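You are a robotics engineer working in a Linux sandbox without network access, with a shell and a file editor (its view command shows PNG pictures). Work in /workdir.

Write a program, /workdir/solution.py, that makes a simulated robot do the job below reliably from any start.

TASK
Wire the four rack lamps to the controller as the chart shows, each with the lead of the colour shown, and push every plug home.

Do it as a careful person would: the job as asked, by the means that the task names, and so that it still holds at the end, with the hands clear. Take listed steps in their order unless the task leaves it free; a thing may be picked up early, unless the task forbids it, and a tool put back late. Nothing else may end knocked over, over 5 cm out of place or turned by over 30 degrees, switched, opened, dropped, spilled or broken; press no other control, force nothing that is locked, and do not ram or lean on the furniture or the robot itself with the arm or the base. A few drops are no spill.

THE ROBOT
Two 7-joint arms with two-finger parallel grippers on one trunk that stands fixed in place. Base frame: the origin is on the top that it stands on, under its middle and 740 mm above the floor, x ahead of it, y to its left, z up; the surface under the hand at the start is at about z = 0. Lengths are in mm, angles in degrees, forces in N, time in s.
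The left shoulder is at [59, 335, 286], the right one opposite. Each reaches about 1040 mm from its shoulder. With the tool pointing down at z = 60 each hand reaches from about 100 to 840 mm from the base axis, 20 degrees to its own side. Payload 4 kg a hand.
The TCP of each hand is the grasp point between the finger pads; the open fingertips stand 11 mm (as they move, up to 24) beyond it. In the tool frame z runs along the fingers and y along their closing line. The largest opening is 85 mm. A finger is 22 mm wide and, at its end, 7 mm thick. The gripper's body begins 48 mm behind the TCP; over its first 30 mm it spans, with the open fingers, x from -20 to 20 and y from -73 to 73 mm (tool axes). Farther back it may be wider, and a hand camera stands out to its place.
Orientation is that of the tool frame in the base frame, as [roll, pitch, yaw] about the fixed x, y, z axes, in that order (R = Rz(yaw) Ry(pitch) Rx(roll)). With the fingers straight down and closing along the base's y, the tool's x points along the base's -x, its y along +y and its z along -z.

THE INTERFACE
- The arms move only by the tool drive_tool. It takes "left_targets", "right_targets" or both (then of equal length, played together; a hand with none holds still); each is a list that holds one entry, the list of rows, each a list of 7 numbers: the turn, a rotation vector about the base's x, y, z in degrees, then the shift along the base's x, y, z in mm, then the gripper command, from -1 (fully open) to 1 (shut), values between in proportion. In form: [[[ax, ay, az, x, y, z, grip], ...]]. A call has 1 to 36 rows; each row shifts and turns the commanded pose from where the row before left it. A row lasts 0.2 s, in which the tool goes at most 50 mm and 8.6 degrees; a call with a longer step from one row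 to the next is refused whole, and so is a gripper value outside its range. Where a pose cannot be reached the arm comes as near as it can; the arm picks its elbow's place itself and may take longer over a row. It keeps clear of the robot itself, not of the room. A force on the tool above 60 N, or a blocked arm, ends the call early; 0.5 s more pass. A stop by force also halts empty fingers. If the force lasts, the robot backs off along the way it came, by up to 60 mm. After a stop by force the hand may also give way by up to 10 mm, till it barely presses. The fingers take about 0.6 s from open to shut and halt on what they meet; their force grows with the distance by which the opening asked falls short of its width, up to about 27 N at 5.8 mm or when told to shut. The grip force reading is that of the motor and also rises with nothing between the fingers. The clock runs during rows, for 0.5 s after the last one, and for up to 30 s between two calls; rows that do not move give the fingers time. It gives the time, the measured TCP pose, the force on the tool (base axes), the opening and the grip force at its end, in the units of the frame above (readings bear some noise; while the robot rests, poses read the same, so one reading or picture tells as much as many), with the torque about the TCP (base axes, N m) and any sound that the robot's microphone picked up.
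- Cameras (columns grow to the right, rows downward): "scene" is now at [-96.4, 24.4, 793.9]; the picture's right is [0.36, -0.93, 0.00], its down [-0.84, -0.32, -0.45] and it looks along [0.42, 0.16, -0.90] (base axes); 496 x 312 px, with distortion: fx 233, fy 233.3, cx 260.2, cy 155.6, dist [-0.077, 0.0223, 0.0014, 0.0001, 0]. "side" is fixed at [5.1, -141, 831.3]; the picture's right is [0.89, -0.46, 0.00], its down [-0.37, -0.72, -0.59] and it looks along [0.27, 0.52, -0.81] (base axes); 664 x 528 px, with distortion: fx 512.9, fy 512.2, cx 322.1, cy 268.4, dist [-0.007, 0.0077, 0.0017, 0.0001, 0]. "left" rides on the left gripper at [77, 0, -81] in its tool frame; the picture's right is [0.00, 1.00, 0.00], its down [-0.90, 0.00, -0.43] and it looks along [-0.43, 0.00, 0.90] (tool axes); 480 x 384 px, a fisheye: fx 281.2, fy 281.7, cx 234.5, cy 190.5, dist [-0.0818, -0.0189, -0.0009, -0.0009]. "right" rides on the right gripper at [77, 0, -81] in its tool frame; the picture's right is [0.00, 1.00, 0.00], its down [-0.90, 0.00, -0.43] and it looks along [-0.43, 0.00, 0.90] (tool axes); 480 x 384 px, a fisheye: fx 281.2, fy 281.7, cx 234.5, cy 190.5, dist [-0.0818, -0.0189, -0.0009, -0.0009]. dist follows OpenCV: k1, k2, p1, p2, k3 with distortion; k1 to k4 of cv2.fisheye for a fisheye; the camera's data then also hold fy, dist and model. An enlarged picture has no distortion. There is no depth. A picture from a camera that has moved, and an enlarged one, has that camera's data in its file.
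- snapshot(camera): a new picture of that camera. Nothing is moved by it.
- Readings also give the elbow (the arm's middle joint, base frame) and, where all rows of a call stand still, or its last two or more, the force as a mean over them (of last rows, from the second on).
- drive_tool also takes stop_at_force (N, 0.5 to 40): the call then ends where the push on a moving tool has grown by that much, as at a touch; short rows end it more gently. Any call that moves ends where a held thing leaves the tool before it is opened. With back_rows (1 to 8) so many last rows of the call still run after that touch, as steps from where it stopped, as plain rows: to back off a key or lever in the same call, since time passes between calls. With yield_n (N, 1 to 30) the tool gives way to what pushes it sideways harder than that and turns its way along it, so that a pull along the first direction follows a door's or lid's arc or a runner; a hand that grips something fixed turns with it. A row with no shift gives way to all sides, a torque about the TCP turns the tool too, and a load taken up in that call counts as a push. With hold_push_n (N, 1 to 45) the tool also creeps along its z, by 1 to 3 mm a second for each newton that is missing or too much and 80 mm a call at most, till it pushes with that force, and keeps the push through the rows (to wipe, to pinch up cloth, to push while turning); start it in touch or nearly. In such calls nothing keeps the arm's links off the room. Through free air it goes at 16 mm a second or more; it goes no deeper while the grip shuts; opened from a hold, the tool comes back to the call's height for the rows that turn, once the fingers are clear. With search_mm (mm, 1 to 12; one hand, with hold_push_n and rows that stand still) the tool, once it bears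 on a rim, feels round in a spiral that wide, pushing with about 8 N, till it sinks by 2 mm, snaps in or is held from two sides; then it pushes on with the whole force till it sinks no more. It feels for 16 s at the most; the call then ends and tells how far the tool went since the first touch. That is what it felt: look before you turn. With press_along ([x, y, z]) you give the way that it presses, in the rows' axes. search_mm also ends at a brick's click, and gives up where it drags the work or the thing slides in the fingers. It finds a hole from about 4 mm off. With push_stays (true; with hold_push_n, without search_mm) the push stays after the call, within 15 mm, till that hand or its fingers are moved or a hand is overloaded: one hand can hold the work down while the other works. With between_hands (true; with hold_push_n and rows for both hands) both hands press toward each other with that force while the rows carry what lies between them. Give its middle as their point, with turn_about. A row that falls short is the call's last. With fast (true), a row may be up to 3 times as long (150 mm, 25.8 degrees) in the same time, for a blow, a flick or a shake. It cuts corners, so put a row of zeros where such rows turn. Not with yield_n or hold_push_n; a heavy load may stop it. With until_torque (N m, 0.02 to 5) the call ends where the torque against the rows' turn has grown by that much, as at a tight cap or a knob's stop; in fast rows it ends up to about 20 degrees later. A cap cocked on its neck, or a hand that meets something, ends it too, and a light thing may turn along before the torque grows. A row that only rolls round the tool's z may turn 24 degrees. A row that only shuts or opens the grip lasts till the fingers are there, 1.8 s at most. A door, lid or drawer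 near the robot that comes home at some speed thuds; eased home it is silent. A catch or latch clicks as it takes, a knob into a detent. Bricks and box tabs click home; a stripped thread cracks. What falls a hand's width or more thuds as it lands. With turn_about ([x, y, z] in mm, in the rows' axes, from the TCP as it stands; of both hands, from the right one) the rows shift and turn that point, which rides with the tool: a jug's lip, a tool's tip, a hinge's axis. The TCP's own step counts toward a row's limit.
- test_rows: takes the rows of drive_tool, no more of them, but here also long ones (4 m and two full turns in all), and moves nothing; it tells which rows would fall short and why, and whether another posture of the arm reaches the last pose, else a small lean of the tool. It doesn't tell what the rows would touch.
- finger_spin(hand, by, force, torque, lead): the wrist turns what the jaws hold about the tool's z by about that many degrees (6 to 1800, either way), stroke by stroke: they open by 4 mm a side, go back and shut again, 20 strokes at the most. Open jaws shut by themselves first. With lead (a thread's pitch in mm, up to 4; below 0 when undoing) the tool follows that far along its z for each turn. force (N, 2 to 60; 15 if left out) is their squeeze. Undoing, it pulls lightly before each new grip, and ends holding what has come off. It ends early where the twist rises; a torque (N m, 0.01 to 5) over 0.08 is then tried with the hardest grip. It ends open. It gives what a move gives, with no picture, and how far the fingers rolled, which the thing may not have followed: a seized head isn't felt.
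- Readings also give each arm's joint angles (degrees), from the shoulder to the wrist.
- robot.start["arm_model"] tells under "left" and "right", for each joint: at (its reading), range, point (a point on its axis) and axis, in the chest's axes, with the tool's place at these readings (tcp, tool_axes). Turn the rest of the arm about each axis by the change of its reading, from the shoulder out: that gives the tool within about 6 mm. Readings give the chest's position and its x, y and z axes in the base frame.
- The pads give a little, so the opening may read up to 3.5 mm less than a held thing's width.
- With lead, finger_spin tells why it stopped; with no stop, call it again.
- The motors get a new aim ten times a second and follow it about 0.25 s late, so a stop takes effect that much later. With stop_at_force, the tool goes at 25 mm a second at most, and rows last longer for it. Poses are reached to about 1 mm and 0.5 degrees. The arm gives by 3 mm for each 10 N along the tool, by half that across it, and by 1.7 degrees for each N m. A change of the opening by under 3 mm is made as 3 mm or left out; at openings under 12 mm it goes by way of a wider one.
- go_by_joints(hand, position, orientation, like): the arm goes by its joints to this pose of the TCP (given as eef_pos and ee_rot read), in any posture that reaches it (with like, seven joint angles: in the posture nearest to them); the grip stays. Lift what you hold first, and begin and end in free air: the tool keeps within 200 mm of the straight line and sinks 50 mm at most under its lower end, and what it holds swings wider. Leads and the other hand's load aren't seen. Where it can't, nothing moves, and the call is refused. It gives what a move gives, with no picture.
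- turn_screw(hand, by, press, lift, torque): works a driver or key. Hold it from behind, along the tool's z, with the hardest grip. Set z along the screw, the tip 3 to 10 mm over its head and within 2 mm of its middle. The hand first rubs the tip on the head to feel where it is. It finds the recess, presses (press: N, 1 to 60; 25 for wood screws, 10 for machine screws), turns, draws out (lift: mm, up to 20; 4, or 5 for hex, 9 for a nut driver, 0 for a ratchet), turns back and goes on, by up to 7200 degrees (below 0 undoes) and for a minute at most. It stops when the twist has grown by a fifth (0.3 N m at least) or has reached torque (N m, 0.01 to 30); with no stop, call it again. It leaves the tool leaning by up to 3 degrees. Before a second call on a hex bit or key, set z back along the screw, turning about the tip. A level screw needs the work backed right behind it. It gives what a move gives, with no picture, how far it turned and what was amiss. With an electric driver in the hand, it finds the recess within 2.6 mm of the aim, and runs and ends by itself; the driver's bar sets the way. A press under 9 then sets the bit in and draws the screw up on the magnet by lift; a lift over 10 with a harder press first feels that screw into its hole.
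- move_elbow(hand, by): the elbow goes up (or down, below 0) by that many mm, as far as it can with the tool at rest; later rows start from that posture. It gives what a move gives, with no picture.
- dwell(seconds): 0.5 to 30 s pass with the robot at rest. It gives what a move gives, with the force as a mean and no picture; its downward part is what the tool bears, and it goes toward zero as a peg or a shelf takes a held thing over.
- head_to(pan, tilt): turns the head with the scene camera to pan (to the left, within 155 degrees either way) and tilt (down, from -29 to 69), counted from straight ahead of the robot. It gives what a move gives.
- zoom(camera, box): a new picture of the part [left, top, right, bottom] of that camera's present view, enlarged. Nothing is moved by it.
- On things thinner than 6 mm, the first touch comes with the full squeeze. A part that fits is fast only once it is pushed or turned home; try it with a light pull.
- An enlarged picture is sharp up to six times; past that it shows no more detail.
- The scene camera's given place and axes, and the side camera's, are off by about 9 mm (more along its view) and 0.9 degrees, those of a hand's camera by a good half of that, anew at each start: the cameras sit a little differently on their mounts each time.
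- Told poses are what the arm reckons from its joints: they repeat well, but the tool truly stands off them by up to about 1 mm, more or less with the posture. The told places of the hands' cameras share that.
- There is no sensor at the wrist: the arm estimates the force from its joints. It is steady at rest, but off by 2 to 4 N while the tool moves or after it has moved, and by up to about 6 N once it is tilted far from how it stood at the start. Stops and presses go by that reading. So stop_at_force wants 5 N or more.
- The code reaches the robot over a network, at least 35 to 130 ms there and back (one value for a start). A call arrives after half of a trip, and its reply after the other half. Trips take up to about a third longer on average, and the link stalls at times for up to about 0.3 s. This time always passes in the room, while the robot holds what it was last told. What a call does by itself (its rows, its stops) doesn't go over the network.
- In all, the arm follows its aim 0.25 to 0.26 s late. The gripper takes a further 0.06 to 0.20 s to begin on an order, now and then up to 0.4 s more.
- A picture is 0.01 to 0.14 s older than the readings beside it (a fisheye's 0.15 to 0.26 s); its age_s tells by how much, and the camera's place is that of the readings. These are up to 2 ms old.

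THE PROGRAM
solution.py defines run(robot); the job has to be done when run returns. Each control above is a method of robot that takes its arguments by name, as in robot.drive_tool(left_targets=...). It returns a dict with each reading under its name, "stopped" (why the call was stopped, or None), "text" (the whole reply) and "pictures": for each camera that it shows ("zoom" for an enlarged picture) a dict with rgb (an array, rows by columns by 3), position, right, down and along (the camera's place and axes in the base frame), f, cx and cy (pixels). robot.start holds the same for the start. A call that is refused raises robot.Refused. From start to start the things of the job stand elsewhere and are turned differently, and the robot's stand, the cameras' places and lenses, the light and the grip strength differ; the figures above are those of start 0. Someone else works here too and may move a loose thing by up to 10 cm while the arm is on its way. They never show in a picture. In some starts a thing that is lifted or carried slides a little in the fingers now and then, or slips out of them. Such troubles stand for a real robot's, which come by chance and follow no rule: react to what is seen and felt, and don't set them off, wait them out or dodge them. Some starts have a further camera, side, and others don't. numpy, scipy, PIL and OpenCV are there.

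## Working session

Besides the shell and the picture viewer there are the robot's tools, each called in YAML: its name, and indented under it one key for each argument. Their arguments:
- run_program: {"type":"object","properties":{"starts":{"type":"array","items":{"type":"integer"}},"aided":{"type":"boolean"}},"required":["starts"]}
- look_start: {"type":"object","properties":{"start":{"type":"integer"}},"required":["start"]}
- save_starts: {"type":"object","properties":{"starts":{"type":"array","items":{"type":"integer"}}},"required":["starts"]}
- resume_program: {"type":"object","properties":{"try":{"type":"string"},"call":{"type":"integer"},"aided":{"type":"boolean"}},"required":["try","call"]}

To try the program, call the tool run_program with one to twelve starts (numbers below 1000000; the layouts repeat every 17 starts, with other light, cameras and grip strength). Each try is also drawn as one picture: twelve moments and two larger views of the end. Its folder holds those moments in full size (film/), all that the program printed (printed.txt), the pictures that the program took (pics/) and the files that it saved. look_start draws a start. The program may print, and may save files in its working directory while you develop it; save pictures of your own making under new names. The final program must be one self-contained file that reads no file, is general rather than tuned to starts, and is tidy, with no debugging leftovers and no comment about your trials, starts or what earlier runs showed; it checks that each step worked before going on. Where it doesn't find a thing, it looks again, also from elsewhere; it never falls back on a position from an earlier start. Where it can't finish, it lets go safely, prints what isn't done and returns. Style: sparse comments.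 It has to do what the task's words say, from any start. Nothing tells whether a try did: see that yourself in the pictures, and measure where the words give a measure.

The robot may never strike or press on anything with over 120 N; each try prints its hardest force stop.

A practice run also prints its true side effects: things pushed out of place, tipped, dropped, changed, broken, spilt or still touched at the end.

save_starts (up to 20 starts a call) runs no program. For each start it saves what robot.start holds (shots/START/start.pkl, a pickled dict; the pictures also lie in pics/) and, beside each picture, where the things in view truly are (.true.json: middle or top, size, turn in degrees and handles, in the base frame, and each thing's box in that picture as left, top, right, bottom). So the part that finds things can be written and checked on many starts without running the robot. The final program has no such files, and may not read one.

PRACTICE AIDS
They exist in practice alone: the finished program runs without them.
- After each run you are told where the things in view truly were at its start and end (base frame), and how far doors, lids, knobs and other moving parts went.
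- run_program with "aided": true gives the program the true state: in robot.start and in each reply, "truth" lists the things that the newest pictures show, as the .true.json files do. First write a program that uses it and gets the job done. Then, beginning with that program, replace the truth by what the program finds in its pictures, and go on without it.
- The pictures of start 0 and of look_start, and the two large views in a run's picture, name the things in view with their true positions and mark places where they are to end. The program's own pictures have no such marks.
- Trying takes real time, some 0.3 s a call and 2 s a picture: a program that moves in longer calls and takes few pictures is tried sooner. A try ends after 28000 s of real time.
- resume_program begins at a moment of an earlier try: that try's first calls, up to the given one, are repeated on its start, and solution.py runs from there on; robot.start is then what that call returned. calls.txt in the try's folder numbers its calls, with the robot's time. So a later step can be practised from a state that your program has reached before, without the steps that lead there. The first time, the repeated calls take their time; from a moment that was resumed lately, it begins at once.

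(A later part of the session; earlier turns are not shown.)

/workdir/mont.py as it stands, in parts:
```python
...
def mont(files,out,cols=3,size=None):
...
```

run_program:
  starts: [0,3,4,8,12,13]

```text
start 0: the program ran to its end; ended at 72 s after 40 calls; force stops 0; side effects: none; picture: runs/007_start0/film.png
truly, at the start (base frame, mm): red lead middle [162.0, 11.0, 3.0]; red plug middle [236.0, 157.0, 7.0], turned -35.0 degrees; red plug middle [271.0, 133.0, 7.0], turned -35.0 degrees; yellow lead middle [285.0, 470.0, 3.0]; yellow plug middle [226.0, 316.0, 7.0], turned 168.0 degrees; yellow plug middle [267.0, 308.0, 7.0], turned 167.0 degrees; blue lead middle [379.0, 116.0, 3.0]; blue plug middle [328.0, 272.0, 7.0], turned 11.0 degrees; blue plug middle [369.0, 280.0, 7.0], turned 11.0 degrees; green lead middle [352.0, 582.0, 4.0]; green plug middle [305.0, 423.0, 7.0], turned 174.0 degrees; green plug middle [345.0, 420.0, 7.0], turned 176.0 degrees; thumb nut middle [453.0, -124.0, 8.0], turned 0.0 degrees; steel roller middle [311.0, -165.0, 26.0], turned -90.0 degrees; wiring chart middle [619.0, 375.0, 133.0], turned -88.0 degrees; thumb nut middle [443.0, -181.0, 8.0], turned 0.0 degrees
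truly, at the end (base frame, mm): red lead middle [162.0, 11.0, 3.0]; red plug middle [236.0, 157.0, 7.0], turned -35.0 degrees; red plug middle [271.0, 133.0, 7.0], turned -35.0 degrees; yellow lead middle [285.0, 470.0, 3.0]; yellow plug middle [226.0, 316.0, 7.0], turned 168.0 degrees; yellow plug middle [267.0, 308.0, 7.0], turned 167.0 degrees; blue lead middle [379.0, 116.0, 3.0]; blue plug middle [328.0, 272.0, 7.0], turned 11.0 degrees; blue plug middle [369.0, 280.0, 7.0], turned 11.0 degrees; green lead middle [352.0, 582.0, 4.0]; green plug middle [305.0, 423.0, 7.0], turned 174.0 degrees; green plug middle [345.0, 420.0, 7.0], turned 176.0 degrees; steel roller middle [311.0, -285.0, 26.0], turned -90.0 degrees; thumb nut middle [443.0, -295.0, 8.0], turned 0.0 degrees; red roller middle [311.0, -225.0, 26.0], turned -90.0 degrees; thumb nut middle [453.0, -238.0, 8.0], turned 0.0 degrees
 q [-131, -58, -84, 123, -59, 78, -77]  2.3s
   #17 zoom left 1.1s
   #18 drive l t=29 [389.4, 336.0, 113.6] [-180, 25, 155] F [0.4, 0.7, -0.6] gap 85.1 q [-142, -48, -88, 143, -82, 74, -48]  1.4s
   #19 zoom left 1.2s
   #20 drive l t=30 [389.1, 336.0, 219.8] [180, 25, 155] F [1.7, 0.1, 0.2] gap 85.1 q [-125, -40, -66, 132, -63, 79, -69]  1.2s
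   #21 go_by l t=35 [382.1, 650.5, 219.5] [-180, 5, -180] F [1.1, 0.0, 1.0] gap 85.1 q [-60, 23, -18, 96, 4, 59, -138]  3.4s
   #22 drive l t=36 [381.7, 650.9, 133.7] [180, 5, -180] F [2.0, 0.2, 0.2] gap 85.1 q [-58, 30, -14, 103, 5, 44, -138]  1.1s
   #23 zoom left 1.5s
   #24 drive l t=38 [378.3, 524.6, 133.5] [180, 5, 180] F [1.7, 0.7, -0.8] gap 85.1 q [-46, 21, -15, 119, 5, 36, -152]  1.2s
   #25 zoom left 1.2s
   #26 drive l t=40 [379.3, 524.4, 220.4] [180, 5, 180] F [2.1, -1.8, -0.4] gap 85.1 q [-47, 12, -15, 110, 1, 53, -149]  1.0s
   #27 drive l t=42 [379.4, 649.1, 339.8] [180, 0, 135] F [0.5, -1.2, -0.8] gap 85.1 q [-60, 21, -22, 76, 8, 84, -97]  1.8s
TROUBLE the right hand finds no way
   #28 drive r t=44 [379.7, -400.3, 219.9] [-180, 0, -180] F [0.2, 2.0, 2.0] gap 85.1 q [51, 35, 97, 116, 143, -73, 60]  1.7s
TROUBLE the right hand finds no way
   #29 drive r t=45 [379.9, -400.1, 220.3] [-180, 0, -180] F [0.4, 1.9, 2.0] gap 85.1 q [51, 35, 97, 116, 143, -73, 60]  0.6s
TROUBLE the right hand finds no way
   #30 drive r t=46 [379.9, -400.1, 220.3] [-180, 0, -180] F [0.4, 1.8, 2.0] gap 85.1 q [51, 35, 97, 116, 143, -73, 60]  0.7s
TROUBLE the right hand finds no way
   #31 drive r t=46 [379.9, -400.1, 220.3] [-180, 0, -180] F [0.4, 2.0, 2.0] gap 85.1 q [51, 35, 97, 116, 143, -73, 60]  0.6s
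   #32 go_by r t=60 [389.2, 302.0, 219.9] [-180, 25, -155] F [-0.1, 1.2, 0.5] gap 85.1 q [49, 58, -60, 55, -108, -79, -72]  10.5s
   #33 drive r t=62 [389.4, 301.9, 114.0] [180, 25, -155] F [-0.1, 0.8, 2.4] gap 85.1 q [48, 64, -56, 64, -104, -69, -81]  2.2s
   #34 zoom right 1.2s
   #35 drive r t=64 [370.6, 112.1, 134.2] [180, 5, -180] F [1.1, -0.5, -0.5] gap 85.1 q [26, 55, -63, 84, -124, -73, -96]  1.6s
   #36 zoom right 1.2s
   #37 drive r t=66 [367.7, -12.4, 133.7] [-180, 5, -180] F [1.0, 0.7, 0.2] gap 85.1 q [8, 48, -69, 104, -124, -65, -97]  1.8s
   #38 zoom right 1.5s
   #39 drive r t=67 [367.6, -12.1, 220.1] [180, 5, -180] F [-0.8, 3.1, 0.3] gap 85.1 q [5, 42, -76, 97, -133, -75, -89]  0.9s
   #40 go_by r t=72 [380.0, -399.7, 340.4] [180, 0, -180] F [1.5, 0.2, 2.2] gap 85.1 q [-79, 22, -90, 96, -158, -84, -14]  3.7s

start 3: the program ran to its end; ended at 91 s after 44 calls; force stops 0; side effects: none; picture: runs/007_start3/film.png
truly, at the start (base frame, mm): red lead middle [314.0, -222.0, 3.0]; red plug middle [213.0, -92.0, 7.0], turned 30.0 degrees; red plug middle [250.0, -71.0, 7.0], turned 30.0 degrees; yellow lead middle [231.0, 254.0, 4.0]; yellow plug middle [182.0, 100.0, 7.0], turned 168.0 degrees; yellow plug middle [222.0, 88.0, 7.0], turned 173.0 degrees; blue lead middle [225.0, -103.0, 5.0]; blue plug middle [289.0, 45.0, 7.0], turned -30.0 degrees; blue plug middle [325.0, 24.0, 7.0], turned -30.0 degrees; green lead middle [303.0, 290.0, 4.0]; green plug middle [335.0, 129.0, 7.0], turned -169.0 degrees; green plug middle [375.0, 143.0, 7.0], turned -162.0 degrees; wiring chart middle [620.0, 117.0, 133.0], turned -89.0 degrees
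truly, at the end (base frame, mm): red lead middle [314.0, -222.0, 3.0]; red plug middle [213.0, -92.0, 7.0], turned 30.0 degrees; red plug middle [250.0, -71.0, 7.0], turned 30.0 degrees; yellow lead middle [231.0, 254.0, 4.0]; yellow plug middle [182.0, 100.0, 7.0], turned 168.0 degrees; yellow plug middle [222.0, 88.0, 7.0], turned 173.0 degrees; blue lead middle [225.0, -103.0, 5.0]; blue plug middle [289.0, 45.0, 7.0], turned -30.0 degrees; blue plug middle [325.0, 24.0, 7.0], turned -30.0 degrees; green lead middle [303.0, 290.0, 4.0]; green plug middle [335.0, 129.0, 7.0], turned -169.0 degrees; green plug middle [375.0, 143.0, 7.0], turned -162.0 degrees; steel roller middle [311.0, -415.0, 26.0], turned -90.0 degrees; red roller middle [311.0, -475.0, 26.0], turned -90.0 degrees; thumb nut middle [443.0, -431.0, 8.0], turned 0.0 degrees; thumb nut middle [453.0, -374.0, 8.0], turned 0.0 degrees
, 82.3, 123.7] [180, 0, 150] F [0.6, -4.5, 0.8] gap 85.2 q [-3, 45, -66, 109, -132, -60, -54]  2.0s
   #17 zoom left 1.1s
   #18 drive l t=37 [378.0, 82.5, 220.7] [180, 0, 150] F [0.6, -2.5, -0.7] gap 85.2 q [-8, 38, -75, 100, -141, -73, -47]  0.9s
   #19 drive l t=38 [385.1, 74.9, 220.0] [180, 25, 155] F [-1.6, -5.8, 1.8] gap 85.2 q [-16, 22, -75, 122, -126, -42, -68]  1.0s
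   #20 drive l t=40 [385.1, 74.3, 114.2] [-180, 25, 155] F [-0.1, -2.8, 1.1] gap 85.2 q [5, 32, -52, 132, -91, -34, -103]  1.8s
   #21 zoom left 1.2s
   #22 drive l t=43 [372.8, 388.4, 133.9] [180, 5, 180] F [-1.0, -2.2, 0.5] gap 85.2 q [-63, 32, -71, 127, -134, -45, -38]  2.6s
   #23 zoom left 1.3s
   #24 drive l t=45 [370.9, 262.6, 134.0] [180, 5, 180] F [-0.1, -1.9, 1.6] gap 85.2 q [-36, 30, -66, 127, -136, -44, -60]  1.4s
   #25 zoom left 1.4s
   #26 drive l t=46 [371.0, 263.5, 219.6] [-180, 5, 180] F [-0.7, -3.9, 0.2] gap 85.2 q [-52, 23, -84, 118, -150, -58, -46]  1.0s
   #27 go_by l t=55 [380.1, 399.9, 339.9] [-180, 0, 135] F [1.4, -3.7, 1.3] gap 85.2 q [36, 2, 52, 99, -2, 80, -119]  6.3s
   #28 go_by r t=66 [351.1, 56.9, 219.7] [-180, 10, 180] F [-1.0, -2.1, -0.4] gap 85.2 q [27, 33, -50, 91, 38, 67, 93]  8.2s
   #29 drive r t=67 [350.8, 57.3, 174.0] [-180, 10, 180] F [0.3, -1.2, 0.9] gap 85.2 q [28, 36, -47, 96, 41, 61, 89]  1.7s
   #30 zoom right 1.2s
   #31 drive r t=69 [371.4, 57.5, 124.1] [180, 0, 180] F [-0.9, -0.9, -0.7] gap 85.2 q [23, 46, -48, 90, 38, 61, 98]  1.2s
   #32 zoom right 1.0s
   #33 drive r t=71 [377.9, 31.7, 123.9] [-180, 0, -150] F [-1.0, 1.1, 0.5] gap 85.2 q [17, 48, -56, 94, 44, 63, 125]  1.4s
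   #34 zoom right 1.5s
   #35 drive r t=74 [378.2, 82.5, 124.3] [-180, 0, 150] F [-1.5, -1.2, 0.5] gap 85.2 q [30, 46, -40, 85, 32, 61, 73]  2.1s
   #36 zoom right 1.1s
   #37 drive r t=76 [384.9, 40.0, 113.9] [180, 25, -155] F [-0.4, -0.7, 0.4] gap 85.2 q [32, 34, -35, 117, 73, 34, 84]  1.9s
   #38 zoom right 1.6s
   #39 drive r t=79 [371.3, -148.1, 133.6] [180, 5, 180] F [-0.7, 0.0, 0.5] gap 85.2 q [-5, 28, -50, 120, 36, 43, 112]  1.5s
   #40 zoom right 1.2s
   #41 drive r t=81 [370.9, -274.8, 133.9] [-180, 5, 180] F [-1.0, -0.2, 1.3] gap 85.2 q [-32, 23, -54, 128, 34, 38, 133]  1.3s
   #42 zoom right 1.2s
   #43 drive r t=82 [370.9, -274.0, 220.0] [-180, 5, 180] F [-0.8, -1.6, -0.9] gap 85.2 q [-49, 13, -69, 119, 18, 53, 150]  0.8s
   #44 go_by r t=91 [379.8, -399.8, 339.6] [-180, 0, -180] F [-1.8, 0.2, -0.5] gap 85.2 q [-126, -26, -80, 97, 154, -88, 48]  7.3s

start 4: the program ran to its end; ended at 101 s after 46 calls; force stops 0; side effects: none; picture: runs/007_start4/film.png
truly, at the start (base frame, mm): red lead middle [140.0, -95.0, 3.0]; red plug middle [179.0, 65.0, 7.0], turned -21.0 degrees; red plug middle [219.0, 50.0, 7.0], turned -21.0 degrees; yellow lead middle [261.0, 356.0, 3.0]; yellow plug middle [238.0, 194.0, 7.0], turned 179.0 degrees; yellow plug middle [280.0, 194.0, 7.0], turned 179.0 degrees; blue lead middle [348.0, -208.0, 3.0]; blue plug middle [370.0, -49.0, 7.0], turned -7.0 degrees; blue plug middle [411.0, -54.0, 7.0], turned -7.0 degrees; green lead middle [337.0, 344.0, 3.0]; green plug middle [330.0, 180.0, 7.0], turned -175.0 degrees; green plug middle [372.0, 184.0, 7.0], turned -175.0 degrees; wiring chart middle [603.0, 95.0, 133.0], turned -90.0 degrees
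truly, at the end (base frame, mm): red lead middle [140.0, -95.0, 3.0]; red plug middle [179.0, 65.0, 7.0], turned -21.0 degrees; red plug middle [219.0, 50.0, 7.0], turned -21.0 degrees; yellow lead middle [261.0, 356.0, 3.0]; yellow plug middle [238.0, 194.0, 7.0], turned 179.0 degrees; yellow plug middle [280.0, 194.0, 7.0], turned 179.0 degrees; blue lead middle [348.0, -208.0, 3.0]; blue plug middle [370.0, -49.0, 7.0], turned -7.0 degrees; blue plug middle [411.0, -54.0, 7.0], turned -7.0 degrees; green lead middle [337.0, 344.0, 3.0]; green plug middle [330.0, 180.0, 7.0], turned -175.0 degrees; green plug middle [372.0, 184.0, 7.0], turned -175.0 degrees; red roller middle [311.0, -425.0, 26.0], turned -90.0 degrees; steel roller middle [311.0, -365.0, 26.0], turned -90.0 degrees; steel roller middle [311.0, -485.0, 26.0], turned -90.0 degrees; thumb nut middle [443.0, -381.0, 8.0], turned 0.0 degrees
1.0s
   #19 go_by l t=47 [364.6, 117.4, 219.4] [-180, 25, 155] F [-1.0, -0.5, 0.8] gap 85.2 q [-29, 37, -100, 129, 68, 59, 98]  9.3s
   #20 drive l t=49 [365.3, 117.4, 114.3] [180, 25, 155] F [-0.7, -1.0, -0.5] gap 85.2 q [-12, 45, -78, 139, 94, 54, 73]  2.0s
   #21 zoom left 1.4s
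   #22 drive l t=50 [365.0, 117.9, 219.9] [-180, 25, 155] F [0.5, 1.0, 1.4] gap 85.2 q [-29, 36, -100, 128, 67, 58, 99]  1.3s
   #23 go_by l t=57 [347.8, 427.2, 220.4] [-180, 5, -180] F [1.6, -0.2, 1.2] gap 85.2 q [-131, -22, -87, 120, 150, -60, 58]  6.2s
   #24 drive l t=59 [347.3, 427.9, 133.7] [-180, 5, 180] F [1.0, 1.4, 1.8] gap 85.2 q [-149, -29, -105, 130, 136, -47, 73]  1.8s
   #25 zoom left 1.1s
   #26 drive l t=61 [349.1, 303.9, 133.9] [-180, 5, 180] F [2.6, 0.7, 0.0] gap 85.2 q [-119, -30, -100, 132, 135, -47, 50]  1.4s
   #27 zoom left 1.2s
   #28 drive l t=62 [348.5, 304.6, 220.0] [-180, 5, -180] F [1.0, 1.0, -0.9] gap 85.2 q [-101, -26, -80, 122, 149, -61, 37]  1.0s
   #29 drive l t=64 [380.1, 431.3, 340.2] [-180, 0, 135] F [2.4, 0.1, -0.2] gap 85.2 q [-135, -17, -96, 95, 163, -84, 86]  1.7s
   #30 go_by r t=74 [331.8, 100.7, 220.3] [-180, 10, -180] F [-0.2, 1.8, 0.5] gap 85.2 q [64, 28, 2, 87, 9, 61, 114]  9.0s
   #31 drive r t=76 [331.4, 101.1, 173.7] [-180, 10, -180] F [0.8, -0.2, -0.6] gap 85.2 q [66, 31, 4, 91, 8, 54, 113]  1.6s
   #32 zoom right 1.2s
   #33 drive r t=77 [351.4, 101.0, 123.9] [-180, 0, -180] F [-0.8, 0.8, 1.7] gap 85.2 q [55, 39, -2, 86, 1, 55, 124]  1.2s
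   #34 zoom right 1.3s
   #35 drive r t=79 [357.7, 75.8, 124.3] [180, 0, -150] F [-0.7, 1.7, -0.3] gap 85.2 q [48, 37, -9, 90, 7, 53, 151]  1.4s
   #36 zoom right 1.4s
   #37 drive r t=82 [357.6, 126.3, 123.5] [-180, 0, 150] F [-0.9, 1.1, -0.8] gap 85.2 q [60, 42, 6, 81, -5, 58, 98]  1.8s
   #38 zoom right 1.2s
   #39 drive r t=85 [365.0, 84.3, 114.1] [-180, 25, -155] F [-0.1, 0.6, 0.6] gap 85.2 q [71, 31, 12, 112, 28, 19, 118]  2.2s
   #40 zoom right 1.9s
   #41 drive r t=88 [354.0, -101.7, 133.9] [180, 5, -180] F [-0.9, 1.0, -1.2] gap 85.2 q [40, 20, 0, 119, 5, 37, 136]  1.5s
   #42 zoom right 1.3s
   #43 drive r t=90 [355.7, -226.0, 134.0] [180, 5, -180] F [-1.3, 2.9, -0.8] gap 85.2 q [21, 14, 0, 130, 3, 32, 157]  1.3s
   #44 zoom right 1.1s
   #45 drive r t=91 [355.2, -226.1, 219.7] [180, 5, -180] F [-0.1, 1.0, -1.7] gap 85.2 q [20, 4, -1, 120, 2, 51, 158]  1.0s
   #46 go_by r t=101 [380.1, -399.7, 340.3] [180, 0, -180] F [1.2, 3.3, -0.4] gap 85.2 q [-126, -26, -80, 96, 154, -88, 48]  7.5s

start 8: the program ran to its end; ended at 97 s after 42 calls; force stops 0; side effects: none; picture: runs/007_start8/film.png
truly, at the start (base frame, mm): red lead middle [258.0, -263.0, 4.0]; red plug middle [231.0, -110.0, 7.0], turned -5.0 degrees; red plug middle [269.0, -92.0, 7.0], turned 5.0 degrees; yellow lead middle [273.0, 172.0, 4.0]; yellow plug middle [184.0, 27.0, 7.0], turned 155.0 degrees; yellow plug middle [229.0, 21.0, 7.0], turned 151.0 degrees; blue lead middle [295.0, -295.0, 5.0]; blue plug middle [331.0, -134.0, 7.0], turned -22.0 degrees; blue plug middle [370.0, -150.0, 7.0], turned -15.0 degrees; green lead middle [271.0, 209.0, 5.0]; green plug middle [280.0, 39.0, 7.0], turned -175.0 degrees; green plug middle [320.0, 59.0, 7.0], turned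 -176.0 degrees; wiring chart middle [640.0, -23.0, 133.0], turned -88.0 degrees; thumb nut middle [453.0, -424.0, 8.0], turned 0.0 degrees
truly, at the end (base frame, mm): red lead middle [258.0, -263.0, 4.0]; red plug middle [231.0, -110.0, 7.0], turned -5.0 degrees; red plug middle [269.0, -92.0, 7.0], turned 5.0 degrees; yellow lead middle [273.0, 172.0, 4.0]; yellow plug middle [184.0, 27.0, 7.0], turned 155.0 degrees; yellow plug middle [229.0, 21.0, 7.0], turned 151.0 degrees; blue lead middle [295.0, -295.0, 5.0]; blue plug middle [331.0, -134.0, 7.0], turned -22.0 degrees; blue plug middle [370.0, -150.0, 7.0], turned -15.0 degrees; green lead middle [271.0, 209.0, 5.0]; green plug middle [280.0, 39.0, 7.0], turned -175.0 degrees; green plug middle [320.0, 59.0, 7.0], turned -176.0 degrees; steel roller middle [311.0, -465.0, 26.0], turned -90.0 degrees; thumb nut middle [453.0, -424.0, 8.0], turned 0.0 degrees; red roller middle [311.0, -525.0, 26.0], turned -90.0 degrees; thumb nut middle [443.0, -481.0, 8.0], turned 0.0 degrees
, 180] F [0.9, -0.3, -0.2] gap 85.1 q [17, 40, -51, 104, 38, 55, 95]  1.1s
   #13 zoom left 1.1s
   #14 drive l t=38 [342.4, -22.3, 123.7] [180, 0, -150] F [1.5, -0.7, 0.8] gap 85.1 q [24, 39, -43, 100, 32, 54, 70]  1.5s
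   #15 zoom left 1.1s
   #16 drive l t=41 [342.3, 28.2, 123.8] [-180, 0, 150] F [1.0, 0.0, -0.1] gap 85.1 q [9, 42, -59, 107, 44, 57, 122]  1.9s
   #17 zoom left 1.6s
   #18 drive l t=43 [350.0, 20.0, 114.3] [-180, 25, 155] F [0.8, 1.3, -2.2] gap 85.1 q [32, 26, -31, 129, 80, 27, 73]  1.6s
   #19 zoom left 1.1s
   #20 drive l t=46 [331.7, 201.8, 134.0] [180, 5, 180] F [0.5, -2.7, -0.1] gap 85.1 q [-13, 20, -50, 130, 31, 37, 121]  1.9s
   #21 zoom left 1.2s
   #22 drive l t=48 [330.9, 321.3, 133.7] [180, 5, 180] F [1.2, -2.2, -1.5] gap 85.1 q [-45, 17, -56, 135, 27, 33, 149]  1.3s
   #23 zoom left 1.9s
   #24 drive l t=49 [331.4, 321.0, 220.0] [180, 5, 180] F [0.2, 0.0, -0.8] gap 85.1 q [-92, 4, -95, 125, 5, 50, 174]  1.7s
   #25 go_by l t=63 [379.7, 400.0, 340.0] [-180, 0, 135] F [-0.2, 0.2, 0.1] gap 85.1 q [61, 26, 106, 99, -24, 88, -87]  12.0s
   #26 go_by r t=72 [315.4, 2.5, 220.2] [180, 10, -180] F [0.8, -0.6, 0.6] gap 85.1 q [22, 24, -51, 104, 33, 61, 94]  7.6s
   #27 drive r t=73 [315.1, 2.8, 174.5] [180, 10, -180] F [-1.7, -0.6, 1.2] gap 85.1 q [25, 28, -48, 108, 38, 54, 89]  1.5s
   #28 zoom right 1.5s
   #29 drive r t=75 [335.8, 2.7, 124.4] [-180, 0, 180] F [-1.0, 0.6, 0.8] gap 85.1 q [19, 39, -48, 104, 35, 54, 98]  1.1s
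   #30 zoom right 1.1s
   #31 drive r t=77 [342.2, -22.4, 123.3] [180, 0, -150] F [-1.4, 0.5, 0.9] gap 85.1 q [11, 41, -56, 106, 41, 55, 124]  1.6s
   #32 zoom right 1.1s
   #33 drive r t=80 [342.3, 28.4, 123.6] [-180, 0, 150] F [-0.5, -1.6, 0.3] gap 85.1 q [27, 38, -39, 99, 29, 54, 73]  2.3s
   #34 zoom right 1.4s
   #35 drive r t=83 [349.3, -14.2, 114.1] [-180, 25, -155] F [-1.0, -0.3, 0.7] gap 85.1 q [33, 27, -30, 128, 79, 27, 74]  2.0s
   #36 zoom right 1.3s
   #37 drive r t=86 [341.1, -316.8, 133.5] [-180, 5, -180] F [-1.2, 0.5, 0.1] gap 85.1 q [-42, 18, -54, 134, 28, 34, 147]  2.3s
   #38 zoom right 1.8s
   #39 drive r t=87 [339.4, -194.3, 134.0] [-180, 5, -180] F [-2.1, -2.7, 0.5] gap 85.1 q [-12, 21, -50, 129, 32, 38, 119]  1.2s
   #40 zoom right 1.1s
   #41 drive r t=89 [339.0, -194.5, 220.2] [180, 5, 180] F [-1.6, -1.1, -0.7] gap 85.1 q [-27, 10, -62, 120, 14, 52, 138]  1.0s
   #42 go_by r t=97 [380.2, -400.2, 339.9] [-180, 0, -180] F [-1.0, 0.1, -0.2] gap 85.1 q [-127, -26, -80, 96, 154, -88, 48]  6.4s

start 12: the program ran to its end; ended at 102 s after 44 calls; force stops 0; side effects: none; picture: runs/007_start12/film.png
truly, at the start (base frame, mm): red lead middle [171.0, -229.0, 3.0]; red plug middle [200.0, -68.0, 7.0], turned -18.0 degrees; red plug middle [240.0, -80.0, 7.0], turned -18.0 degrees; yellow lead middle [198.0, 260.0, 4.0]; yellow plug middle [207.0, 96.0, 8.0], turned -2.0 degrees; yellow plug middle [241.0, 109.0, 7.0], turned 23.0 degrees; blue lead middle [307.0, -220.0, 3.0]; blue plug middle [367.0, -67.0, 7.0], turned -29.0 degrees; blue plug middle [404.0, -88.0, 7.0], turned -28.0 degrees; green lead middle [288.0, 250.0, 3.0]; green plug middle [326.0, 89.0, 7.0], turned -167.0 degrees; green plug middle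 [361.0, 106.0, 7.0], turned -157.0 degrees; wiring chart middle [611.0, 6.0, 133.0], turned -88.0 degrees; thumb nut middle [453.0, -424.0, 8.0], turned 0.0 degrees; steel roller middle [311.0, -465.0, 26.0], turned -90.0 degrees; thumb nut middle [443.0, -481.0, 8.0], turned 0.0 degrees
truly, at the end (base frame, mm): red lead middle [171.0, -229.0, 3.0]; red plug middle [200.0, -68.0, 7.0], turned -18.0 degrees; red plug middle [240.0, -80.0, 7.0], turned -18.0 degrees; yellow lead middle [198.0, 260.0, 4.0]; yellow plug middle [207.0, 96.0, 8.0], turned -2.0 degrees; yellow plug middle [241.0, 109.0, 7.0], turned 23.0 degrees; blue lead middle [307.0, -220.0, 3.0]; blue plug middle [367.0, -67.0, 7.0], turned -29.0 degrees; blue plug middle [404.0, -88.0, 7.0], turned -28.0 degrees; green lead middle [288.0, 250.0, 3.0]; green plug middle [326.0, 89.0, 7.0], turned -167.0 degrees; green plug middle [361.0, 106.0, 7.0], turned -157.0 degrees; steel roller middle [311.0, -465.0, 26.0], turned -90.0 degrees; thumb nut middle [453.0, -424.0, 8.0], turned 0.0 degrees; red roller middle [311.0, -525.0, 26.0], turned -90.0 degrees; thumb nut middle [443.0, -481.0, 8.0], turned 0.0 degrees

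   #16 drive l t=42 [372.0, 41.7, 124.1] [-180, 0, 150] F [-1.1, -1.2, -0.1] gap 85.2 q [6, 43, -58, 105, 43, 58, 128]  2.1s
   #17 zoom left 1.2s
   #18 drive l t=43 [371.5, 41.7, 220.4] [-180, 0, 150] F [-0.5, -0.5, 0.3] gap 85.2 q [2, 36, -66, 97, 34, 70, 135]  1.0s
   #19 drive l t=44 [379.2, 33.9, 219.9] [180, 25, 155] F [-1.5, 0.3, -0.6] gap 85.2 q [2, 19, -60, 118, 50, 41, 111]  1.1s
   #20 drive l t=46 [378.8, 33.5, 114.4] [180, 25, 155] F [-0.1, -1.0, 0.6] gap 85.2 q [19, 30, -42, 128, 83, 32, 77]  2.1s
   #21 zoom left 1.3s
   #22 drive l t=49 [364.6, 219.9, 133.9] [180, 5, 180] F [-1.1, 0.2, -0.1] gap 85.2 q [-23, 26, -59, 126, 39, 42, 118]  1.6s
   #23 zoom left 1.6s
   #24 drive l t=51 [365.3, 345.9, 133.8] [180, 5, 180] F [-0.7, -1.3, -0.1] gap 85.2 q [-53, 26, -64, 130, 39, 40, 141]  1.5s
   #25 zoom left 1.5s
   #26 drive l t=52 [364.4, 345.7, 219.4] [180, 5, 180] F [-0.3, -1.1, 0.1] gap 85.2 q [-72, 19, -84, 120, 24, 55, 156]  1.1s
   #27 go_by l t=65 [379.7, 399.8, 340.5] [-180, 0, 135] F [-0.4, -0.1, -0.1] gap 85.2 q [60, 26, 106, 99, -25, 89, -87]  9.8s
   #28 go_by r t=74 [345.6, 15.7, 219.8] [180, 10, -180] F [-0.2, 0.6, 0.0] gap 85.2 q [22, 28, -50, 99, 35, 63, 96]  7.3s
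   #29 drive r t=76 [345.4, 15.8, 173.7] [180, 10, 180] F [0.5, 0.3, 0.6] gap 85.2 q [24, 32, -47, 103, 39, 56, 92]  1.7s
   #30 zoom right 1.5s
   #31 drive r t=77 [365.7, 16.1, 124.1] [-180, 0, -180] F [0.8, 0.1, -0.5] gap 85.2 q [19, 42, -48, 98, 36, 57, 100]  1.3s
   #32 zoom right 1.1s
   #33 drive r t=80 [372.2, -8.7, 124.1] [-180, 0, -150] F [0.0, 1.2, 0.2] gap 85.2 q [12, 44, -56, 100, 42, 59, 127]  1.6s
   #34 zoom right 1.6s
   #35 drive r t=82 [372.1, 41.6, 124.2] [180, 0, 150] F [0.4, 0.4, -0.3] gap 85.2 q [26, 41, -39, 93, 30, 56, 75]  1.8s
   #36 zoom right 1.3s
   #37 drive r t=85 [379.6, -1.2, 114.1] [-180, 25, -155] F [1.2, 0.5, 0.3] gap 85.2 q [30, 30, -32, 123, 76, 28, 81]  2.0s
   #38 zoom right 1.6s
   #39 drive r t=88 [365.5, -312.4, 133.6] [180, 5, 180] F [-1.3, 1.3, -0.3] gap 85.2 q [-40, 22, -54, 130, 32, 36, 142]  2.0s
   #40 zoom right 1.5s
   #41 drive r t=90 [366.1, -189.2, 133.8] [180, 5, 180] F [-1.1, -0.6, 0.2] gap 85.2 q [-12, 25, -50, 124, 34, 40, 118]  1.2s
   #42 zoom right 1.3s
   #43 drive r t=92 [365.3, -189.9, 220.4] [180, 5, 180] F [-1.0, 0.2, 0.4] gap 85.2 q [-25, 15, -62, 116, 20, 54, 133]  1.4s
   #44 go_by r t=102 [380.1, -399.9, 340.0] [180, 0, -180] F [-0.5, 0.4, 0.0] gap 85.2 q [-127, -26, -81, 96, 155, -88, 47]  7.6s

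start 13: the program ran to its end; ended at 97 s after 42 calls; force stops 0; side effects: none; picture: runs/007_start13/film.png
truly, at the start (base frame, mm): red lead middle [260.0, -180.0, 4.0]; red plug middle [183.0, -35.0, 7.0], turned 20.0 degrees; red plug middle [222.0, -20.0, 7.0], turned 20.0 degrees; yellow lead middle [225.0, 215.0, 3.0]; yellow plug middle [210.0, 51.0, 7.0], turned -178.0 degrees; yellow plug middle [252.0, 53.0, 7.0], turned -178.0 degrees; blue lead middle [296.0, -262.0, 5.0]; blue plug middle [346.0, -108.0, 7.0], turned -26.0 degrees; blue plug middle [383.0, -122.0, 7.0], turned -21.0 degrees; green lead middle [392.0, 177.0, 3.0]; green plug middle [343.0, 28.0, 7.0], turned 155.0 degrees; green plug middle [381.0, 11.0, 7.0], turned 155.0 degrees; wiring chart middle [604.0, -87.0, 133.0], turned -91.0 degrees
truly, at the end (base frame, mm): red lead middle [260.0, -180.0, 4.0]; red plug middle [183.0, -35.0, 7.0], turned 20.0 degrees; red plug middle [222.0, -20.0, 7.0], turned 20.0 degrees; yellow lead middle [225.0, 215.0, 3.0]; yellow plug middle [210.0, 51.0, 7.0], turned -178.0 degrees; yellow plug middle [252.0, 53.0, 7.0], turned -178.0 degrees; blue lead middle [296.0, -262.0, 5.0]; blue plug middle [346.0, -108.0, 7.0], turned -26.0 degrees; blue plug middle [383.0, -122.0, 7.0], turned -21.0 degrees; green lead middle [392.0, 177.0, 3.0]; green plug middle [343.0, 28.0, 7.0], turned 155.0 degrees; green plug middle [381.0, 11.0, 7.0], turned 155.0 degrees; steel roller middle [311.0, -465.0, 26.0], turned -90.0 degrees; thumb nut middle [453.0, -424.0, 8.0], turned 0.0 degrees; red roller middle [311.0, -525.0, 26.0], turned -90.0 degrees; thumb nut middle [443.0, -481.0, 8.0], turned 0.0 degrees
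8] [-180, 0, 180] F [-0.8, 0.3, -0.1] gap 85.2 q [15, 40, -50, 104, 37, 55, 98]  1.1s
   #13 zoom left 1.1s
   #14 drive l t=39 [357.9, -15.2, 123.6] [-180, 0, -150] F [-0.9, -0.8, 0.6] gap 85.2 q [22, 39, -42, 99, 31, 54, 73]  1.6s
   #15 zoom left 1.2s
   #16 drive l t=42 [357.7, 35.6, 124.2] [180, 0, 150] F [1.0, -1.9, 0.2] gap 85.2 q [7, 43, -59, 106, 44, 58, 124]  2.1s
   #17 zoom left 1.4s
   #18 drive l t=44 [364.7, 27.9, 114.3] [180, 25, 155] F [-0.6, -3.3, 1.6] gap 85.2 q [30, 26, -30, 129, 80, 25, 76]  1.6s
   #19 zoom left 1.2s
   #20 drive l t=47 [362.9, 329.2, 133.6] [-180, 5, 180] F [-0.1, -1.3, 1.0] gap 85.2 q [-44, 21, -54, 130, 31, 36, 147]  2.2s
   #21 zoom left 1.2s
   #22 drive l t=49 [357.6, 207.8, 134.0] [180, 5, 180] F [0.4, -1.6, 1.7] gap 85.2 q [-16, 23, -50, 127, 33, 39, 122]  1.2s
   #23 zoom left 1.6s
   #24 drive l t=50 [356.9, 208.0, 219.1] [180, 5, 180] F [0.3, -1.9, -0.2] gap 85.2 q [-30, 12, -63, 118, 17, 53, 139]  1.0s
   #25 go_by l t=62 [380.3, 399.8, 339.5] [180, 0, 135] F [-0.6, -1.1, 0.5] gap 85.2 q [60, 26, 106, 100, -25, 88, -87]  8.9s
   #26 go_by r t=71 [331.1, 10.4, 220.5] [180, 10, -180] F [0.8, 0.1, 1.1] gap 85.2 q [23, 26, -48, 101, 32, 61, 96]  7.3s
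   #27 drive r t=72 [330.7, 10.1, 174.2] [-180, 10, -180] F [0.2, 1.2, 0.9] gap 85.2 q [26, 29, -45, 106, 37, 55, 92]  1.6s
   #28 zoom right 1.2s
   #29 drive r t=74 [351.0, 10.1, 123.4] [180, 0, 180] F [-0.3, 0.2, -1.6] gap 85.2 q [20, 40, -46, 101, 34, 54, 100]  1.1s
   #30 zoom right 1.3s
   #31 drive r t=76 [357.1, -14.5, 123.6] [180, 0, -150] F [0.2, 1.6, 0.3] gap 85.2 q [12, 42, -54, 103, 40, 56, 127]  1.2s
   #32 zoom right 1.1s
   #33 drive r t=79 [357.2, 35.4, 124.0] [180, 0, 150] F [-0.6, 0.6, 0.3] gap 85.2 q [27, 39, -37, 96, 28, 54, 75]  1.7s
   #34 zoom right 1.5s
   #35 drive r t=82 [364.6, -6.4, 114.0] [180, 25, -155] F [-0.8, -1.9, 2.0] gap 85.2 q [33, 28, -29, 126, 76, 26, 79]  2.2s
   #36 zoom right 1.3s
   #37 drive r t=84 [344.1, -187.3, 134.3] [180, 5, 180] F [0.3, 1.6, 0.0] gap 85.2 q [-9, 21, -48, 127, 31, 38, 120]  1.6s
   #38 zoom right 1.5s
   #39 drive r t=86 [341.5, -307.2, 133.8] [-180, 5, 180] F [-0.5, 0.8, 0.9] gap 85.2 q [-37, 17, -50, 133, 26, 33, 147]  1.3s
   #40 zoom right 1.2s
   #41 drive r t=87 [341.4, -307.2, 219.8] [-180, 5, -180] F [0.1, 0.9, 0.0] gap 85.2 q [-57, 2, -63, 124, 3, 50, 173]  1.0s
   #42 go_by r t=97 [379.6, -399.8, 340.3] [180, 0, 180] F [-0.1, 0.7, -0.3] gap 85.2 q [-127, -26, -80, 96, 154, -89, 48]  7.1s
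```

```bash
cd /workdir; ls runs; cat runs/007_start0/printed.txt | cut -c1-260
```

```text
002_start0
003_start7
004_start7
005_start7
006_start7
007_start0
007_start12
007_start13
007_start3
007_start4
007_start8
[[462. 651. 105.]
 [459. 525. 105.]
 [451. 112. 105.]
 [448. -12. 105.]]
   #1 drive l t=2 [380.0, 649.7, 339.2] [-180, 0, 135] F [0.0, -1.0, 0.2] gap 85.1 q [-29, 20, 24, 77, -8, 84, -82]  1.7s
   #2 go_by r t=12 [379.7, -400.3, 340.1] [180, 0, -180] F [1.5, 2.9, 0.6] gap 85.1 q [59, 29, 108, 100, 152, -90, 52]  8.4s
   #4 snapshot scene 0.9s
   #5 zoom scene 0.6s
   #6 zoom scene 0.6s
   #7 zoom scene 0.6s
   #8 zoom scene 0.6s
   #9 go_by l t=19 [355.4, 319.1, 219.8] [-180, 10, 180] F [0.9, -0.1, 0.7] gap 85.1 q [-116, -54, -58, 126, -53, 87, -107]  4.3s
   #10 drive l t=20 [354.9, 319.0, 173.8] [-180, 10, 180] F [1.4, 0.3, 0.2] gap 85.1 q [-119, -57, -64, 132, -59, 82, -102]  1.6s
   #11 zoom left 1.7s
   #12 drive l t=22 [375.1, 319.0, 123.6] [-180, 0, -180] F [-0.2, 0.1, 0.9] gap 85.1 q [-127, -63, -78, 124, -61, 85, -107]  1.1s
   #13 zoom left 1.2s
   #14 drive l t=24 [381.9, 294.1, 124.2] [-180, 0, -150] F [-0.4, 0.3, 1.0] gap 85.1 q [-124, -69, -74, 123, -64, 92, -139]  1.6s
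   #15 zoom left 1.4s
   #16 drive l t=27 [381.5, 344.4, 123.9] [-180, 0, 150] F [2.0, -0.3, -0.9] gap 85.1 q [-131, -58, -84, 123, -59, 78, -77]  2.3s
   #17 zoom left 1.1s
   #18 drive l t=29 [389.4, 336.0, 113.6] [-180, 25, 155] F [0.4, 0.7, -0.6] gap 85.1 q [-142, -48, -88, 143, -82, 74, -48]  1.4s
   #19 zoom left 1.2s
   #20 drive l t=30 [389.1, 336.0, 219.8] [180, 25, 155] F [1.7, 0.1, 0.2] gap 85.1 q [-125, -40, -66, 132, -63, 79, -69]  1.2s
   #21 go_by l t=35 [382.1, 650.5, 219.5] [-180, 5, -180] F [1.1, 0.0, 1.0] gap 85.1 q [-60, 23, -18, 96, 4, 59, -138]  3.4s
   #22 drive l t=36 [381.7, 650.9, 133.7] [180, 5, -180] F [2.0, 0.2, 0.2] gap 85.1 q [-58, 30, -14, 103, 5, 44, -138]  1.1s
   #23 zoom left 1.5s
   #24 drive l t=38 [378.3, 524.6, 133.5] [180, 5, 180] F [1.7, 0.7, -0.8] gap 85.1 q [-46, 21, -15, 119, 5, 36, -152]  1.2s
   #25 zoom left 1.2s
   #26 drive l t=40 [379.3, 524.4, 220.4] [180, 5, 180] F [2.1, -1.8, -0.4] gap 85.1 q [-47, 12, -15, 110, 1, 53, -149]  1.0s
   #27 drive l t=42 [379.4, 649.1, 339.8] [180, 0, 135] F [0.5, -1.2, -0.8] gap 85.1 q [-60, 21, -22, 76, 8, 84, -97]  1.8s
TROUBLE the right hand finds no way
   #28 drive r t=44 [379.7, -400.3, 219.9] [-180, 0, -180] F [0.2, 2.0, 2.0] gap 85.1 q [51, 35, 97, 116, 143, -73, 60]  1.7s
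TROUBLE the right hand finds no way
   #29 drive r t=45 [379.9, -400.1, 220.3] [-180, 0, -180] F [0.4, 1.9, 2.0] gap 85.1 q [51, 35, 97, 116, 143, -73, 60]  0.6s
TROUBLE the right hand finds no way
   #30 drive r t=46 [379.9, -400.1, 220.3] [-180, 0, -180] F [0.4, 1.8, 2.0] gap 85.1 q [51, 35, 97, 116, 143, -73, 60]  0.7s
TROUBLE the right hand finds no way
   #31 drive r t=46 [379.9, -400.1, 220.3] [-180, 0, -180] F [0.4, 2.0, 2.0] gap 85.1 q [51, 35, 97, 116, 143, -73, 60]  0.6s
   #32 go_by r t=60 [389.2, 302.0, 219.9] [-180, 25, -155] F [-0.1, 1.2, 0.5] gap 85.1 q [49, 58, -60, 55, -108, -79, -72]  10.5s
   #33 drive r t=62 [389.4, 301.9, 114.0] [180, 25, -155] F [-0.1, 0.8, 2.4] gap 85.1 q [48, 64, -56, 64, -104, -69, -81]  2.2s
   #34 zoom right 1.2s
   #35 drive r t=64 [370.6, 112.1, 134.2] [180, 5, -180] F [1.1, -0.5, -0.5] gap 85.1 q [26, 55, -63, 84, -124, -73, -96]  1.6s
   #36 zoom right 1.2s
   #37 drive r t=66 [367.7, -12.4, 133.7] [-180, 5, -180] F [1.0, 0.7, 0.2] gap 85.1 q [8, 48, -69, 104, -124, -65, -97]  1.8s
   #38 zoom right 1.5s
   #39 drive r t=67 [367.6, -12.1, 220.1] [180, 5, -180] F [-0.8, 3.1, 0.3] gap 85.1 q [5, 42, -76, 97, -133, -75, -89]  0.9s
   #40 go_by r t=72 [380.0, -399.7, 340.4] [180, 0, -180] F [1.5, 0.2, 2.2] gap 85.1 q [-79, 22, -90, 96, -158, -84, -14]  3.7s
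```

```bash
cd /workdir; cat > dv.py <<'E'
import pickle,glob,cv2,numpy as np
np.set_printoptions(precision=2,suppress=True,linewidth=200)
def load(f):
    d=pickle.load(open(f,'rb')); d['picture']['rgb']=np.ascontiguousarray(cv2.imdecode(d['picture']['rgb'],1)[...,::-1]); d['file']=f; return d
def loadrun(r): return [load(f) for f in sorted(glob.glob(f'runs/{r}/p[0-9]*.pkl'))]
def show(ims,cols=3,size=None,out='v/m.png'):
    from mont import mont
    mont([np.ascontiguousarray(i[...,::-1]) if i.ndim==3 else np.dstack([i]*3) for i in ims],out,cols,size)
E
python3 - <<'E'
from dv import *
ims=[]
for r in ('007_start0','007_start8'):
    D=loadrun(r); ims+=[d['picture']['rgb'] for d in D[1:5]]; print([(d['picture']['f'],d['picture']['rgb'].shape) for d in D[:5]])
D=loadrun('007_start13'); ims+=[d['picture']['rgb'] for d in D[5:8]+D[10:11]]
show(ims,4,480)
E
```

```text
[(233.0, (312, 496, 3)), (388.1, (312, 496, 3)), (245.1, (312, 496, 3)), (447.4, (312, 496, 3)), (365.6, (312, 496, 3))]
[(263.6, (312, 496, 3)), (401.5, (312, 496, 3)), (250.4, (312, 496, 3)), (407.2, (312, 496, 3)), (405.8, (312, 496, 3))]
```

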